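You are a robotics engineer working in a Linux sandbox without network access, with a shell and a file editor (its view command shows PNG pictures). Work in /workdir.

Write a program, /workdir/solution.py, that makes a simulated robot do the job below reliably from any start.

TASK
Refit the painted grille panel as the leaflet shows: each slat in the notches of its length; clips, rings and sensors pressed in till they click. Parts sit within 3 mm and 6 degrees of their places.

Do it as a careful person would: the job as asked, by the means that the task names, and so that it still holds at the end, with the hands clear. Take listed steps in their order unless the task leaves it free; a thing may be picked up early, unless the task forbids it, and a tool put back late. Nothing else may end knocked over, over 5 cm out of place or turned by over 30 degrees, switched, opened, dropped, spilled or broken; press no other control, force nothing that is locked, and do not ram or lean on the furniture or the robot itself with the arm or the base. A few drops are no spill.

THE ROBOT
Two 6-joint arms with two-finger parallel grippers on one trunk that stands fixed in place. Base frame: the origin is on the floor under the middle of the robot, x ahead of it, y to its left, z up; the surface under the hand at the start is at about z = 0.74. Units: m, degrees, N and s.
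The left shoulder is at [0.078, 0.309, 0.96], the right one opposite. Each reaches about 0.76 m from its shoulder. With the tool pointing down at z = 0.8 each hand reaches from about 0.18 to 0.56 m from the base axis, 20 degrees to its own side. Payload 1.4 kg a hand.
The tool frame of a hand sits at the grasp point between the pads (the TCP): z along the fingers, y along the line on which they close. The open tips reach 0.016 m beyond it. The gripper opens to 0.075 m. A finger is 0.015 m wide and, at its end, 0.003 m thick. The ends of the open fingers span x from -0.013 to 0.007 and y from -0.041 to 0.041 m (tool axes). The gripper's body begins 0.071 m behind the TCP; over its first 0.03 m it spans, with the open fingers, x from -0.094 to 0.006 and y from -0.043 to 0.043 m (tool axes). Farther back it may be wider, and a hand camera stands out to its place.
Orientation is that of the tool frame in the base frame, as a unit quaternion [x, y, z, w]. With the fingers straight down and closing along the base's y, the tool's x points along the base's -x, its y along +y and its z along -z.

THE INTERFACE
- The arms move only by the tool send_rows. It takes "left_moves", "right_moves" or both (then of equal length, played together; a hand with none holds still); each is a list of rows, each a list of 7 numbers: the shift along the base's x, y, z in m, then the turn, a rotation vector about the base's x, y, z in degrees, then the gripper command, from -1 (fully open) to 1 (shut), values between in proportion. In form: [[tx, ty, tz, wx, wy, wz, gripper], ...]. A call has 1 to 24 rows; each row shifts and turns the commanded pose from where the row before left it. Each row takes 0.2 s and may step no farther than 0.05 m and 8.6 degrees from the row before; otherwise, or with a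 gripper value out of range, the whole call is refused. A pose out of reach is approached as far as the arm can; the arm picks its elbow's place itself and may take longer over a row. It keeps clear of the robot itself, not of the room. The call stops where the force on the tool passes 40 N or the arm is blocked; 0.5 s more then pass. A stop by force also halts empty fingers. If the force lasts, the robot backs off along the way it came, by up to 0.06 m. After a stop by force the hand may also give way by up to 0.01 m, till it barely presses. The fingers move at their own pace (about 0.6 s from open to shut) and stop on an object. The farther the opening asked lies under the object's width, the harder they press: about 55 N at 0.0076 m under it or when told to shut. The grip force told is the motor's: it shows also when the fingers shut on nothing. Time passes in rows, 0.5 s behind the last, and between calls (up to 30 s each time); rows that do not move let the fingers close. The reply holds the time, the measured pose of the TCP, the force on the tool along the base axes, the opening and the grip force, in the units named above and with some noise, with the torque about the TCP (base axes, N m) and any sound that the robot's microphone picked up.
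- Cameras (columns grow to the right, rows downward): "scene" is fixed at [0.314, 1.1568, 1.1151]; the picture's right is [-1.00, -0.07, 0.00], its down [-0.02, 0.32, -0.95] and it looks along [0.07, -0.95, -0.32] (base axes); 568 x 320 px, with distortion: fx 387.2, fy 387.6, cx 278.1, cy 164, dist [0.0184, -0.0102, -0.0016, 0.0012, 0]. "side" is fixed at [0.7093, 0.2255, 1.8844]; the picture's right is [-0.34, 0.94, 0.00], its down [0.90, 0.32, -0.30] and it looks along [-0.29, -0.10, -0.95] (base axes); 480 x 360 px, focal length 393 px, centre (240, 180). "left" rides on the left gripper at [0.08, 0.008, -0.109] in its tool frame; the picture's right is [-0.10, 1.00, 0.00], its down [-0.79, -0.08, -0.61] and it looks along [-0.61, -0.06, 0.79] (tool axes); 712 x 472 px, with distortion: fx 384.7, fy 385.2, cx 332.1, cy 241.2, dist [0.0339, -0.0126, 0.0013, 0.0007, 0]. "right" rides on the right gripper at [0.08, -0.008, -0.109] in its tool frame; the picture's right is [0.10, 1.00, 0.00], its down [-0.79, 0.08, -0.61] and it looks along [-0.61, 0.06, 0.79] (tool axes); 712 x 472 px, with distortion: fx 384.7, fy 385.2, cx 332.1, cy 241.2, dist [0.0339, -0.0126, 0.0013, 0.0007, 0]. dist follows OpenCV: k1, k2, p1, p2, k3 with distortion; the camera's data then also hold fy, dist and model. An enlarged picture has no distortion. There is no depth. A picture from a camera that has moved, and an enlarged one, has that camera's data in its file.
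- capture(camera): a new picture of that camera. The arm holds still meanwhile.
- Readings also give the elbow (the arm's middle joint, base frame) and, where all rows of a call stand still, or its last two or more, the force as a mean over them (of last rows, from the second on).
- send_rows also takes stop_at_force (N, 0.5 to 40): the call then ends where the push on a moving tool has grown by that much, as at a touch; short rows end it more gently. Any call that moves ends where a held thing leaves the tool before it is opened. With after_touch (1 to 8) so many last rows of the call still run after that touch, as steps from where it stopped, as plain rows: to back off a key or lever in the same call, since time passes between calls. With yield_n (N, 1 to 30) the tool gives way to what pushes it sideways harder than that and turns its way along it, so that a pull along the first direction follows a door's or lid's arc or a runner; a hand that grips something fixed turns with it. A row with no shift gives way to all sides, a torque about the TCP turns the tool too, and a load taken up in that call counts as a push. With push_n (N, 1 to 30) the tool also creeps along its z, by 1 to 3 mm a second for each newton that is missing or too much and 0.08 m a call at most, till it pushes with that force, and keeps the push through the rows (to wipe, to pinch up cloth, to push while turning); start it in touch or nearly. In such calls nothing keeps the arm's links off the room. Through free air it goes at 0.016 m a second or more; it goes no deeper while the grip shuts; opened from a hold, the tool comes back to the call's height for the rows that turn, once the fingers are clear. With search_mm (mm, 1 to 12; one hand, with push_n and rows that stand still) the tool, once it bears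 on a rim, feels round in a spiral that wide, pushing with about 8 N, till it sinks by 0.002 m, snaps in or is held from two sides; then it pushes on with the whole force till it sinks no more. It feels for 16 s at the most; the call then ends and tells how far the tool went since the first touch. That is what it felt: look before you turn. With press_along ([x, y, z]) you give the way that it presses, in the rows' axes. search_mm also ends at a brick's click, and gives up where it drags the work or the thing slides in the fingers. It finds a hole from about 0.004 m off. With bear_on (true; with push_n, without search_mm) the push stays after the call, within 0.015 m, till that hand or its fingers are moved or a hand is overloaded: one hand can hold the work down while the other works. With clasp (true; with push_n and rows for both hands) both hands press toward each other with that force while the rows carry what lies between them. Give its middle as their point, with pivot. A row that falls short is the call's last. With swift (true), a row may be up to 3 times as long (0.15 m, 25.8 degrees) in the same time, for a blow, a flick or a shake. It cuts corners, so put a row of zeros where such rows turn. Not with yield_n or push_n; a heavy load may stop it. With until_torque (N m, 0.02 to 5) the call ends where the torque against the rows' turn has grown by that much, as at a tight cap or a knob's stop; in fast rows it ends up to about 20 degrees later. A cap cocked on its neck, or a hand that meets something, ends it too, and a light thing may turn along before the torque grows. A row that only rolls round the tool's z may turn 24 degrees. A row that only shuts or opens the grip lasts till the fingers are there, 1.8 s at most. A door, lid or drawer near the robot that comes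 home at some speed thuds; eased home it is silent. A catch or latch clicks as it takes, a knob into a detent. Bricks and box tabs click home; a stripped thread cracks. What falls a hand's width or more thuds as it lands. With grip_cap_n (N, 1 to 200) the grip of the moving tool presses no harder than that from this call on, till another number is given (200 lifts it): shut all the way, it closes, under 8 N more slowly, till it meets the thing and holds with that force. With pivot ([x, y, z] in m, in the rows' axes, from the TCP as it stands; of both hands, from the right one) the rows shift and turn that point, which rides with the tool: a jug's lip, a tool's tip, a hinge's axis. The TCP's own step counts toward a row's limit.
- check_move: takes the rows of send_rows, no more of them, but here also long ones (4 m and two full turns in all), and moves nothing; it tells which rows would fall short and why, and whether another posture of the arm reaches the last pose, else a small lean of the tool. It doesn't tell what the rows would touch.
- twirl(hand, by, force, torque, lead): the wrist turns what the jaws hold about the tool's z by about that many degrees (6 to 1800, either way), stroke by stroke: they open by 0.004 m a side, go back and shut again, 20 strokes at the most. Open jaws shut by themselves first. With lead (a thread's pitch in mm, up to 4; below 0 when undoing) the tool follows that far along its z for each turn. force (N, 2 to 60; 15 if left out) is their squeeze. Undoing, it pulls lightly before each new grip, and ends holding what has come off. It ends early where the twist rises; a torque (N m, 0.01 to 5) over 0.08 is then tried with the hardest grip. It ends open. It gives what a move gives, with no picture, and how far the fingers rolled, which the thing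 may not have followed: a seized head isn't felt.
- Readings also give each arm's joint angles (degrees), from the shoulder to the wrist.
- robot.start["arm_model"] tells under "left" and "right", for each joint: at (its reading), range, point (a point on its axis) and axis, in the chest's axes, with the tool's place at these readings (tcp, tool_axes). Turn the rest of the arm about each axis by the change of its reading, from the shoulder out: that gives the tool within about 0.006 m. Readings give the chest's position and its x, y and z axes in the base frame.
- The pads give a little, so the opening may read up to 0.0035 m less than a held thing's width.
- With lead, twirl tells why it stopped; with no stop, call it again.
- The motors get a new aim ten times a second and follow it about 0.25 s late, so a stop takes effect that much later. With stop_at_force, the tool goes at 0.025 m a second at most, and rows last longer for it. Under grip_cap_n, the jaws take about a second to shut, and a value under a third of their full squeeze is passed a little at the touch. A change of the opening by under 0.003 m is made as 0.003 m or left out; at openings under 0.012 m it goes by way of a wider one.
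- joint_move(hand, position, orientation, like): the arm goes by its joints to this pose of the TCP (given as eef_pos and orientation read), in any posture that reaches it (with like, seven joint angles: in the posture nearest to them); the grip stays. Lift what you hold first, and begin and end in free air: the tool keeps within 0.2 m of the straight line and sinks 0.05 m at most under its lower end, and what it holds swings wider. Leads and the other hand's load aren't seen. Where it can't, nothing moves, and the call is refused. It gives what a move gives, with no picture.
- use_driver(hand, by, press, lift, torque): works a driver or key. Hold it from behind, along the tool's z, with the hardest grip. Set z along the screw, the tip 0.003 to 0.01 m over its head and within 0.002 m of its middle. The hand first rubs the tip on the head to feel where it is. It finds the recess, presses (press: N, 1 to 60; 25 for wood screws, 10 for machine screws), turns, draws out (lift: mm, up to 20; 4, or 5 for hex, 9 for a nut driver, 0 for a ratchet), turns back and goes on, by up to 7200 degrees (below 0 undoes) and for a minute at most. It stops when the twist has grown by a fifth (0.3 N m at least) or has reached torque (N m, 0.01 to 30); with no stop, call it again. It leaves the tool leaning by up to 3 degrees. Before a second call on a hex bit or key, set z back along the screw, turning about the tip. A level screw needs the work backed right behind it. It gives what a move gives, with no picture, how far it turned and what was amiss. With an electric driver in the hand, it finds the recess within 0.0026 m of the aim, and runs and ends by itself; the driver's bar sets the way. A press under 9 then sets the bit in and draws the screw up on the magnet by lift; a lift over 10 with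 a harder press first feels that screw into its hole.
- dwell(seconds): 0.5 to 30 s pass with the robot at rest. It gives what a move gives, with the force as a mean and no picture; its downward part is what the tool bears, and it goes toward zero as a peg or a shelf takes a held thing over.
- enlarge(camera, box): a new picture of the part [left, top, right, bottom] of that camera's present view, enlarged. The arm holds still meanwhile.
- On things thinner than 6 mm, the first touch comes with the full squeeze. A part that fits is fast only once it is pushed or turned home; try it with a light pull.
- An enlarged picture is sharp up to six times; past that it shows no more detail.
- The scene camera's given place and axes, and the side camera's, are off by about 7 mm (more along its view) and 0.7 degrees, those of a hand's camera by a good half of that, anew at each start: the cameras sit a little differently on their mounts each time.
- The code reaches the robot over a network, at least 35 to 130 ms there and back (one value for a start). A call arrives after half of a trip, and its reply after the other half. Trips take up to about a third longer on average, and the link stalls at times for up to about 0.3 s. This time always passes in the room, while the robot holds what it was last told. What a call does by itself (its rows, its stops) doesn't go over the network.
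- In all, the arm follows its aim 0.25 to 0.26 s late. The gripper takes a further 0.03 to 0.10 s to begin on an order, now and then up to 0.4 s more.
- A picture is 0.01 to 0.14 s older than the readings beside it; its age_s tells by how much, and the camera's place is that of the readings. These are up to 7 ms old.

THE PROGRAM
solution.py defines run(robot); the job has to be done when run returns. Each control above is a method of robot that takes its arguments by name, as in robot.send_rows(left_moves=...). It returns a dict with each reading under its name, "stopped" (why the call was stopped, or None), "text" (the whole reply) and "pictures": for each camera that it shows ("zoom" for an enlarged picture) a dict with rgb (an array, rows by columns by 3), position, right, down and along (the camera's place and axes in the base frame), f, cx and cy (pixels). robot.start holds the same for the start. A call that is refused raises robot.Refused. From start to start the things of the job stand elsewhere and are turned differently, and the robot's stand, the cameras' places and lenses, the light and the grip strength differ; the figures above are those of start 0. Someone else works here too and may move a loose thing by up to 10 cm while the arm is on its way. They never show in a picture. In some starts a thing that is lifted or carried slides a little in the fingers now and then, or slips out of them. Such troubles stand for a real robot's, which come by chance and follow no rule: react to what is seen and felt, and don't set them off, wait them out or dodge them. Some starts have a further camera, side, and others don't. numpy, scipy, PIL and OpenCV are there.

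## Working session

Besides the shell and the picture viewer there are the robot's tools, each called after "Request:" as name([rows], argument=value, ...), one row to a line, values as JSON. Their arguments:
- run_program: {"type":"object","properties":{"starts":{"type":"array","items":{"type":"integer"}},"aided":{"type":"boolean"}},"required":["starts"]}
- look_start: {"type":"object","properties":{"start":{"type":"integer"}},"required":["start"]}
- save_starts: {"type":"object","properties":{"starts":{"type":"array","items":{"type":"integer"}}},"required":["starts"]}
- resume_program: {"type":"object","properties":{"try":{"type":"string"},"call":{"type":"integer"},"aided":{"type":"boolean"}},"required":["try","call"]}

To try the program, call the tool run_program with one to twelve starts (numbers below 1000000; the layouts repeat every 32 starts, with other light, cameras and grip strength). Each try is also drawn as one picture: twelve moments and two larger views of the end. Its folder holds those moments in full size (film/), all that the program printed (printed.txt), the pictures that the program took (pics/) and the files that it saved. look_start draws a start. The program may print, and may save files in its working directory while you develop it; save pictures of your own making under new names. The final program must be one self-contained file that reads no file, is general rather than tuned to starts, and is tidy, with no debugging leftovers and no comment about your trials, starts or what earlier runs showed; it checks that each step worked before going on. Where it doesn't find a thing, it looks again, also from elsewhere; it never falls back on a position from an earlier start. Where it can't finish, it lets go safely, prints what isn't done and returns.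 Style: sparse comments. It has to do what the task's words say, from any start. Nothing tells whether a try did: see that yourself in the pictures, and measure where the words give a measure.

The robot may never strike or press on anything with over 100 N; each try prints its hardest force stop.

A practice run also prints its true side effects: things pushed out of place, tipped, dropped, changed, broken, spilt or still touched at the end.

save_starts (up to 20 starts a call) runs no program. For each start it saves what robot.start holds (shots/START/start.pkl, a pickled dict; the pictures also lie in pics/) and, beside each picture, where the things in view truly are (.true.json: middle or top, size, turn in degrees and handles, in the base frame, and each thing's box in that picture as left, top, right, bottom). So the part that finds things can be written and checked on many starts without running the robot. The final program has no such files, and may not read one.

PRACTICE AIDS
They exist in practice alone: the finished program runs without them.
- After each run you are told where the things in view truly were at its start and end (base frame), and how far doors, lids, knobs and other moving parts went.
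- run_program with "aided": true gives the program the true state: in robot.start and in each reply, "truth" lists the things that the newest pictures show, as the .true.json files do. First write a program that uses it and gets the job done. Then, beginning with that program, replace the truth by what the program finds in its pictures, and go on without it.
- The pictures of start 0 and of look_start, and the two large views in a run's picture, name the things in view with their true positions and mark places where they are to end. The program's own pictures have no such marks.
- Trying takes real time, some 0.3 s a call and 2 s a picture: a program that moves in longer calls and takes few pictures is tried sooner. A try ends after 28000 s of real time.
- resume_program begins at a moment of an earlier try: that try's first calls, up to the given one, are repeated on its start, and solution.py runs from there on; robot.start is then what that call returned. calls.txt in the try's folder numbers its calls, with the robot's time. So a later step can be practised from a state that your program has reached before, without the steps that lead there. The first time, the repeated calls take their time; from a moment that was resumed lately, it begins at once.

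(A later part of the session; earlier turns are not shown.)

```bash
cd /workdir && ls && wc -l src/* && cat src/a_geom.py src/b_shapes.py
```

```text
__pycache__
ba0.py
ba1.py
build.py
calls.py
core.py
crop.py
devlib.py
dv.py
ed.py
exp
fing.py
harness.py
kin0.py
kin1.py
leaf.py
lg.sh
meas.py
mont.py
off.py
pics
plot.py
runs
sh.py
shots
showlog.py
solution.py
src
start0
t1.py
t10.py
t11.py
t12.py
t13.py
t14.py
t2.py
t3.py
t4.py
t5.py
t6.py
t7.py
t8.py
t9.py
tab.py
tmp
vis0.py
  105 src/a_geom.py
  337 src/b_shapes.py
  273 src/c_vision.py
  235 src/d_search.py
  248 src/e_arm.py
   96 src/f_plan.py
  221 src/g_bench.py
  101 src/h_grasp.py
  221 src/i_hands.py
  122 src/j_job.py
 1959 total
"""Refits the grille panel: slats, side trims, clips, fog lights, rings and sensors, in the leaflet's order."""
import functools
import itertools

import cv2
import numpy as np
from scipy.optimize import linear_sum_assignment
from scipy.spatial import ConvexHull
from scipy.spatial.transform import Rotation

cv2.setNumThreads(1)
MM = 1e-3
DEG = np.pi / 180
UP = np.array([0.0, 0.0, 1.0])


# ---------------------------------------------------------------- poses

def unit(v):
    v = np.asarray(v, float)
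    return v / np.maximum(np.linalg.norm(v, axis=-1, keepdims=True), 1e-12)


def norm(v):
    return float(np.linalg.norm(v))


def rot(vector):
    return cv2.Rodrigues(np.array(vector, float))[0]


def rotvec(R):
    return Rotation.from_matrix(R).as_rotvec()


def pose(R=None, p=(0, 0, 0)):
    T = np.eye(4)
    if R is not None:
        T[:3, :3] = R
    T[:3, 3] = p
    return T


def shift(x=0.0, y=0.0, z=0.0):
    offset = np.stack(np.broadcast_arrays(x, y, z), -1)
    T = np.zeros(offset.shape[:-1] + (4, 4)) + np.eye(4)
    T[..., :3, 3] = offset
    return T


def raised(T, height):
    return shift(0, 0, height) @ T


def frame(axes, origin):
    u, _, vt = np.linalg.svd(np.array(axes, float).T)
    return pose(u @ vt, origin)


def turn(axis, angle):
    """Turns about x, y or z (0, 1, 2), for one angle or many."""
    T = np.zeros(np.shape(angle) + (4, 4)) + np.eye(4)
    i, j = (axis + 1) % 3, (axis + 2) % 3
    T[..., i, i] = T[..., j, j] = np.cos(angle)
    T[..., j, i], T[..., i, j] = np.sin(angle), -np.sin(angle)
    return T


def spin(angle):
    return turn(2, angle)


def inv(T):
    return np.linalg.inv(T)


def apply(T, points):
    origin = T[..., None, :3, 3] if np.ndim(points) > 1 else T[..., :3, 3]
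    return np.asarray(points, float) @ T[..., :3, :3].swapaxes(-1, -2) + origin


def nudge(T, step):
    """T shifted by step[:3] and turned about its own origin by step[3:], both in the outer axes."""
    return pose(rot(step[3:]) @ T[:3, :3], T[:3, 3] + step[:3])


def gap(A, B):
    """The step that nudges A onto B."""
    return np.concatenate([B[..., :3, 3] - A[..., :3, 3], rotvec(B[..., :3, :3] @ A[..., :3, :3].swapaxes(-1, -2))], -1)


def heading(v):
    return float(np.arctan2(v[1], v[0]))


def wrap(angle, period=2 * np.pi):
    return (angle + period / 2) % period - period / 2


def angle_between(a, b):
    return float(np.arccos(np.clip(unit(a) @ unit(b), -1, 1)))


def turn_onto(a, b):
    return rot(unit(np.cross(a, b)) * angle_between(a, b))


# ---------------------------------------------------------------- shapes (given in mm)

PLAIN, DARK, WHITE, CHROME = range(4)
FACES = 20


def facets(corners):
    planes = ConvexHull(corners).equations
    planes = planes[np.unique(planes.round(5) + 0.0, axis=0, return_index=True)[1]]
    return planes[np.arange(FACES) % len(planes)]


class Shape:
    """Convex solids with a tone each, and points along the edges that a camera may see."""

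    def __init__(self):
        self.edges, self.corners, self.tones = [], [], []

    def solid(self, corners, tone=PLAIN):
        self.corners.append(np.array(corners, float) * MM)
        self.tones.append(tone)

    def prism(self, outline, low, high, tone=PLAIN):
        self.solid([(x, y, z) for x, y in outline for z in (low, high)], tone)

    def line(self, a, b, step, out=(0, 0, 0), bulge=0.0, margin=1.0):
        """With a bulge, this is the axis of a rounded edge, of which only the outline shows."""
        a, b = np.array(a, float), np.array(b, float)
        length = norm(b - a)
        count = max(int(round((length - 2 * margin) / step)), 1)
        for s in margin + (np.arange(count) + 0.5) * (length - 2 * margin) / count:
            self.edges.append(np.r_[(a + (b - a) * s / length) * MM, unit(b - a), out, bulge * MM])

    def circle(self, r, z, count, at=(0, 0), span=(0, 2 * np.pi)):
        for a in span[0] + (np.arange(count) + 0.5) * (span[1] - span[0]) / count:
            c, s = np.cos(a), np.sin(a)
            self.edges.append(np.r_[np.array([at[0] + r * c, at[1] + r * s, z]) * MM, -s, c, 0, 0, 0, 0, 0])

    def drum(self, r0, z0, r1, z1, tone, at=(0, 0)):
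        a = np.arange(16) * np.pi / 8
        self.solid([(at[0] + r * np.cos(b), at[1] + r * np.sin(b), z) for r, z in ((r0, z0), (r1, z1)) for b in a], tone)

    def flanks(self, r, z0, z1, step, at=(0, 0)):
        for side in (1, -1):
            self.line((*at, z0), (*at, z1), step, bulge=side * r, margin=0.5)

    def bar(self, x, y, z, tone, step, rounding=0.0, skip=()):
        self.solid(list(itertools.product(x, y, z)), tone)
        inner = np.array([x, y, z], float) + [rounding, -rounding]
        for axis in range(3):
            u, v = [k for k in range(3) if k != axis]
            for i, j in itertools.product((0, 1), (0, 1)):
                out = np.zeros(3)
                out[[u, v]] = 2 * i - 1, 2 * j - 1
                if any(out @ face > 0 for face in skip):
                    continue
                a = np.zeros(3)
                a[[u, v]] = inner[u, i], inner[v, j]
                b = a.copy()
                a[axis], b[axis] = inner[axis]
                self.line(a, b, step if norm(b - a) > 30 else 1.8, out, rounding, margin=0.5)

    def done(self):
        self.edges = np.array(self.edges).reshape(-1, 10)
        self.tones = np.array(self.tones)
        self.planes = np.array([facets(c) for c in self.corners])
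        self.middles = np.array([c.mean(0) for c in self.corners])
        self.radii = np.array([np.linalg.norm(c - c.mean(0), axis=1).max() for c in self.corners])
        self.hull = np.vstack(self.corners)
        self.hull = self.hull[ConvexHull(self.hull).vertices]
        self.middle = (self.hull.min(0) + self.hull.max(0)) / 2
        self.radius = np.linalg.norm(self.hull - self.middle, axis=1).max()
        self.points = np.vstack([self.hull, self.edges[self.edges[:, 9] < 2.5 * MM, :3][::3]])
        return self


# The world's frame is the panel's: origin in the middle of its top face, x away from the robot, y to the left.
TABLE = -30 * MM
TALLEST = TABLE + 34 * MM
NOTCH_X = (-39, -13, 13, 39)
NOTCH_DEPTH = 10
BOSSES = [(x, side * (110 + x / 4)) for side in (1, -1) for x in (-57, 57)]
BOSS_HEIGHT = 6
FOG_HOLES = [(22, 181), (22, -181)]
SENSOR_HOLES = [(-44, 166), (-44, -166)]


def panel_shape():
    s = Shape()
    for side in (1, -1):
        def at(x, y, z=0):
            return x, side * (y + x / 4), z

        for z, step in ((0, 9), (-22, 20)):
            s.line((75, 0, z), (75, side * 203, z), step)
            s.line((-75, 0, z), (-75, side * 181, z), step)
            s.line((58, side * 220, z), (-14, side * 220, z), step * 0.6)
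            s.line((-28, side * 215.64, z), (-65, side * 195.45, z), step * 0.6)
        for x in (53, -53):
            s.line((x, 0, 0), at(x, 98), 8)
        walls = [-53] + [x + d for x in NOTCH_X for d in (-5.8, 5.8)] + [53]
        for a, b in zip(walls[::2], walls[1::2]):
            s.line(at(a, 98), at(b, 98), 3.5, margin=1.5)
            s.prism([at(x, y)[:2] for x in (a, b) for y in (98, 113)], -22, 0)
        for x in NOTCH_X:
            end = side * (110.8 + x / 4)
            s.line((x - 5.8, end, 0), (x + 5.8, end, 0), 3, margin=1.5)
            for wall in (x - 5.8, x + 5.8):
                s.line(at(wall, 98), (wall, end, 0), 3, margin=1.5)
        s.prism([at(-75, 112)[:2], at(75, 112)[:2], (75, side * 220), (-20, side * 220), (-75, side * 190)], -22, 0)
        s.prism([(side * x, y * (113 + side * x / 4)) for x in (53, 75) for y in (1, -1)], -22, 0)
    s.prism([(x, y * (98 + x / 4)) for x in (53, -53) for y in (1, -1)], -22, -19.5, DARK)
    s.prism([(x, y) for x in (91, -91) for y in (236, -236)], -30, -22)
    for x, y in ((80, 60), (80, -60), (-80, 60), (-80, -60), (0, 225), (0, -225)):
        dx, dy = (5, 12) if x else (12, 5)
        s.prism([(x + i * dx, y + j * dy) for i in (1, -1) for j in (1, -1)], -22, -12)
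    for xy in BOSSES:
        s.drum(5.8, 0, 5.8, BOSS_HEIGHT, DARK, xy)
        s.circle(5.8, 0, 10, xy)
        s.circle(5.6, BOSS_HEIGHT - 0.2, 10, xy)
    for xy in FOG_HOLES:
        s.circle(21.3, 0, 32, xy)
    for xy in SENSOR_HOLES:
        s.circle(8, 0, 16, xy)
    return s.done()


def slat_shape(half):
    s = Shape()
    cap = half - 16
    s.bar((-cap, cap), (-5, 5), (0, 18), DARK, 14, 0.8, skip=[UP])
    s.bar((-cap, cap), (-4.8, 4.8), (18, 22), CHROME, 14, 1.3, skip=[-UP])
    for side in (1, -1):
        s.bar(sorted((side * (cap - 2), side * half)), (-5, 5), (0, 10), DARK, 14, 0.8, skip=[(-side, 0, 0)])
        s.line((-cap, 5 * side, 18.4), (cap, 5 * side, 18.4), 14)
        s.line((side * cap, -5, 18.4), (side * cap, 5, 18.4), 1.6)
    return s.done()


def trim_shape():
    s = Shape()
    s.prism([(x * a, y * b) for x in (1, -1) for y in (1, -1) for a, b in ((71, 7.4), (67.4, 11))], 0, 6, CHROME)
    for side in (1, -1):
        for z in (0, 6):
            s.line((-65, side * 11, z), (65, side * 11, z), 6)
            s.line((side * 71, -5, z), (side * 71, 5, z), 3)
            s.circle(6.6, z, 16, (side * 58.75, 0))
    for k, (x, y) in enumerate(((1, 1), (-1, 1), (-1, -1), (1, -1))):
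        s.circle(6, 6, 2, (x * 65, y * 5), (k * np.pi / 2, (k + 1) * np.pi / 2))
    s.bar((-40, 40), (-8.75, 8.75), (6, 16), CHROME, 8, 2.0, skip=[-UP])
    return s.done()


def turned_shape(profile, tones, rims, flanks):
    """A body of revolution from (radius, height) pairs."""
    s = Shape()
    for (low, high), tone in zip(profile, tones):
        s.drum(*low, *high, tone)
    for r, z in rims:
        s.circle(r, z, int(np.clip(3 * r, 8, 36)))
    for r, low, high in flanks:
        s.flanks(r, low, high, 1.4 if r < 12 else 2.5)
    return s.done()


def clip_shape():
    return turned_shape([((1.8, 0), (3, 3)), ((3, 3), (3, 14)), ((9.5, 14), (9.5, 23.6)), ((9.5, 23.6), (7.7, 25))], [DARK] * 4,
                        [(1.8, 0), (3, 3), (9.5, 14), (9.5, 23.6), (7.7, 25)], [(3, 3, 14), (9.5, 14, 23.6)])


def fog_shape():
    return turned_shape([((19, 0), (20.4, 1.6)), ((20.4, 1.6), (20.4, 16)), ((24, 16), (24, 24.6)), ((24, 24.6), (22.4, 26.1)),
                         ((18.5, 26.1), (13, 31)), ((13, 31), (4, 34))], [DARK] * 4 + [CHROME] * 2,
                        [(19, 0), (20.4, 1.6), (24, 16), (24, 24.6), (22.4, 26.1), (18.5, 26.1)], [(20.4, 1.6, 16), (24, 16, 24.6)])


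def sensor_shape():
    return turned_shape([((7, 0), (7.5, 1)), ((7.5, 1), (7.5, 16)), ((11, 16), (11, 25)), ((11, 25), (9.7, 26))], [DARK] * 2 + [WHITE] * 2,
                        [(7, 0), (7.5, 1), (11, 16), (11, 25)], [(7.5, 1, 16), (11, 16, 25)])


def ring_shape():
    s = Shape()
    for k in range(12):
        for section in (((25.7, 0), (29, 0), (29, 10), (25.7, 10)), ((20.5, 10), (29, 10), (29, 11), (27.3, 14), (20.5, 14))):
            s.solid([(r * np.cos(a), r * np.sin(a), z) for r, z in section for a in (k * np.pi / 6, (k + 1) * np.pi / 6)], CHROME)
    for r, z in ((29, 0), (29, 10.6), (27.3, 14), (19.8, 14), (19.8, 10), (24.8, 0)):
        s.circle(r, z, 36)
    s.flanks(29, 0, 10.6, 2.5)
    return s.done()


def box_shape(x, y, z):
    s = Shape()
    s.solid(list(itertools.product(x, y, z)))
    return s.done()


def leaflet_shape():
    s = Shape()
    lean = np.array([np.sin(35 * DEG), 0, np.cos(35 * DEG)])
    corners = [up * lean + (0, y, 2) for up, y in ((0, -212), (0, 212), (298, 212), (298, -212))]
    s.solid(corners + [(x, y, 0) for x in (0, 171) for y in (-215, 215)])
    for k in range(4):
        s.line(corners[k - 1], corners[k], 14)
    return s.done()


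def stand_shape():
    """The beam that carries the arms, and their upper links, in the base frame."""
    s = Shape()
    s.prism([(x, y) for x in (-120, 163) for y in (-435, 435)], 800, 863, DARK)
    for y in (-300, 300):
        s.drum(45, 863, 45, 1100, DARK, (60, y))
    return s.done()


# A finger in its tool frame, from the tip up: z, x of its back edge, thickness. Its front edge is at x = 6.3.
FINGER = ((16, -7.3, 2.9), (-11.9, -30, 7.7), (-34.7, -52, 17.2), (-48, -76, 28), (-52, -94, 30), (-71, -94, 30))


def hand_shape(width):
    s = Shape()
    for side in (1, -1):
        def at(x, y, z):
            return x, side * (y + width / MM / 2), z

        for pair in zip(FINGER, FINGER[1:]):
            s.solid([at(x, y, min(z, 15.3)) for z, back, thick in pair for x in (6.3, back) for y in (0, thick)], DARK)
        s.line(at(6.3, 2.86, 15.3), at(6.3, 7.65, -11.9), 2.5, margin=3)
        s.line(at(6.3, 7.65, -11.9), at(6.3, 14.3, -27.9), 2.5, margin=2)
        for y in (1.0, 1.45, 1.9):
            s.line(at(6.3, y - 0.2, 15.3), at(6.3, y + 0.2, 15.3), 1, margin=0)
        s.line(at(4.5, 0, 15.3), at(-7.3, 0, 15.3), 2.2, margin=1.5)
        s.line(at(-7.3, 0, 15.3), at(-35.6, 0.92, -19.7), 3, margin=4)
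    s.prism([(x, y) for x in (-94, 9) for y in (-47, 47)], -88, -59, DARK)
    return s.done()


def hand_points(width, eye):
    """Points all over the hand, its wrist and its camera; the last column is 1 for those that keep a wider berth."""
    levels, backs, thicks = np.array(FINGER)[::-1].T
    points = []
    for z in (16, 12, 8, 3, -3, -11, -22, -34, -43, -52):
        back, thick = np.interp(z, levels, backs), np.interp(z, levels, thicks)
        for x in np.linspace(back, 6.3, int((6.3 - back) / (6 if z > 0 else 14)) + 2):
            points += [(x, side * (y + width / MM / 2), z, z < -20) for side in (1, -1) for y in (0, thick)]
    points += [(x, y, -59, 1) for x in np.linspace(-94, 9, 7) for y in np.linspace(-47, 47, 7)]
    points += [(x, y, -88, 1) for x in (-94, -44, 9) for y in (-47, 0, 47)]
    points += [(36 * np.cos(a) - 44, 36 * np.sin(a), z, 1) for a in np.arange(8) * np.pi / 4 for z in (-115, -150, -190)]
    x, y, z = eye / MM + (7.5, 0, -9.5)
    points += [(x + a, y + b, z + c, 1) for a, c in ((16, -2), (2, 16), (-16, 2), (-2, -16)) for b in (12, 0, -12)]
    points += [(a, y, z + 4, 1) for a in (10, 25, 40, 55)]
    return np.array(points, float) * (MM, MM, MM, 1)


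class Scene:
    """Placed shapes, for rays and distances."""

    def __init__(self, placed):
        planes = []
        for shape, T in placed:
            normals = shape.planes[..., :3] @ T[:3, :3].T
            planes.append(np.dstack([normals, shape.planes[..., 3] - normals @ T[:3, 3]]))
        self.planes = np.concatenate(planes)
        self.middles = np.vstack([apply(T, shape.middles) for shape, T in placed])
        self.radii = np.concatenate([shape.radii for shape, _ in placed])
        self.tones = np.concatenate([shape.tones for shape, _ in placed])
        self.owners = np.concatenate([np.full(len(shape.radii), k) for k, (shape, _) in enumerate(placed)])

    def cast(self, eye, rays, grow=0.0):
        """Depth, tone and owner of what each unit ray meets first. A solid round the eye doesn't count."""
        grow = np.broadcast_to(grow, self.radii.shape)
        offset = self.middles - eye
        along = rays @ offset.T
        ray, solid = np.nonzero((offset ** 2).sum(1) - along ** 2 < (self.radii + 2 * np.abs(grow)) ** 2)
        room = grow[:, None] - self.planes[..., :3] @ eye - self.planes[..., 3]
        slope = np.einsum("pfk,pk->pf", self.planes[solid, :, :3], rays[ray])
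        t = room[solid] / np.where(np.abs(slope) < 1e-12, 1e-12, slope)
        enter = np.where(slope < 0, t, -1).max(1)
        hit = (enter < np.where(slope >= 0, t, 9).min(1)) & (enter > 0.03)
        depths = np.full(along.shape, np.inf)
        depths[ray[hit], solid[hit]] = enter[hit]
        first = depths.argmin(1)
        depth = depths.min(1)
        met = np.isfinite(depth)
        return depth, np.where(met, self.tones[first], PLAIN), np.where(met, self.owners[first], -1)


class Kind:
    """A kind of part. It is taken across width, with the pads above floor, at one of slides along its x.
    It meets the rim of its seat at entry over the seated height. All in mm."""

    def __init__(self, name, shape, seats, rests, width, floor, entry, slides=(0,), clicks=False):
        self.name, self.shape, self.seats, self.clicks = name, shape, seats, clicks
        self.width, self.floor, self.entry, self.slides = width * MM, floor * MM, entry * MM, np.array(slides) * MM
        self.round = len(slides) == 1
        self.rests = []
        for T in rests:
            middle = apply(T, shape.middle)
            self.rests.append(shift(-middle[0], -middle[1], -apply(T, shape.hull)[:, 2].min()) @ T)


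def seat(x, y, z, angle=0.0):
    return shift(x * MM, y * MM, z * MM) @ spin(angle)


PANEL, LEAFLET, STAND = panel_shape(), leaflet_shape(), stand_shape()
UPRIGHT, LYING, UPSIDE_DOWN = np.eye(4), turn(1, np.pi / 2), turn(0, np.pi)
SLATS = [Kind(name + " slat", slat_shape(110 + x / 4), [seat(x, 0, -NOTCH_DEPTH, np.pi / 2)], [UPRIGHT],
              width=10, floor=7, entry=NOTCH_DEPTH, slides=np.array([48, 60, 72]) + x / 4)
         for name, x in zip(("shortest", "short", "long", "longest"), NOTCH_X)]
TRIM = Kind("side trim", trim_shape(), [seat(0, 110 * side, 0, side * np.arctan(0.25)) for side in (1, -1)], [UPRIGHT],
            width=17.5, floor=8.5, entry=BOSS_HEIGHT, slides=(27, 14, 0))
CLIP = Kind("push clip", clip_shape(), [seat(x, y, BOSS_HEIGHT - 14) for x, y in BOSSES], [LYING], width=19, floor=15, entry=14, clicks=True)
FOG = Kind("fog light", fog_shape(), [seat(x, y, -16) for x, y in FOG_HOLES], [UPRIGHT], width=48, floor=17.5, entry=16)
RING = Kind("fog light ring", ring_shape(), [seat(x, y, 0) for x, y in FOG_HOLES], [UPRIGHT], width=58, floor=2.5, entry=10, clicks=True)
SENSOR = Kind("parking sensor", sensor_shape(), [seat(x, y, -16) for x, y in SENSOR_HOLES], [UPRIGHT], width=22, floor=17.5, entry=16, clicks=True)
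FAMILIES = [SLATS, [TRIM], [CLIP], [FOG], [RING], [SENSOR]]
KINDS = [kind for family in FAMILIES for kind in family]


class Part:
    def __init__(self, kind, T, score=1.0):
        self.kind, self.T, self.score = kind, T, score
        self.sight = 0.0
        self.seat = None

    @property
    def shape(self):
        return self.kind.shape

    @property
    def middle(self):
        return apply(self.T, self.shape.middle)
```

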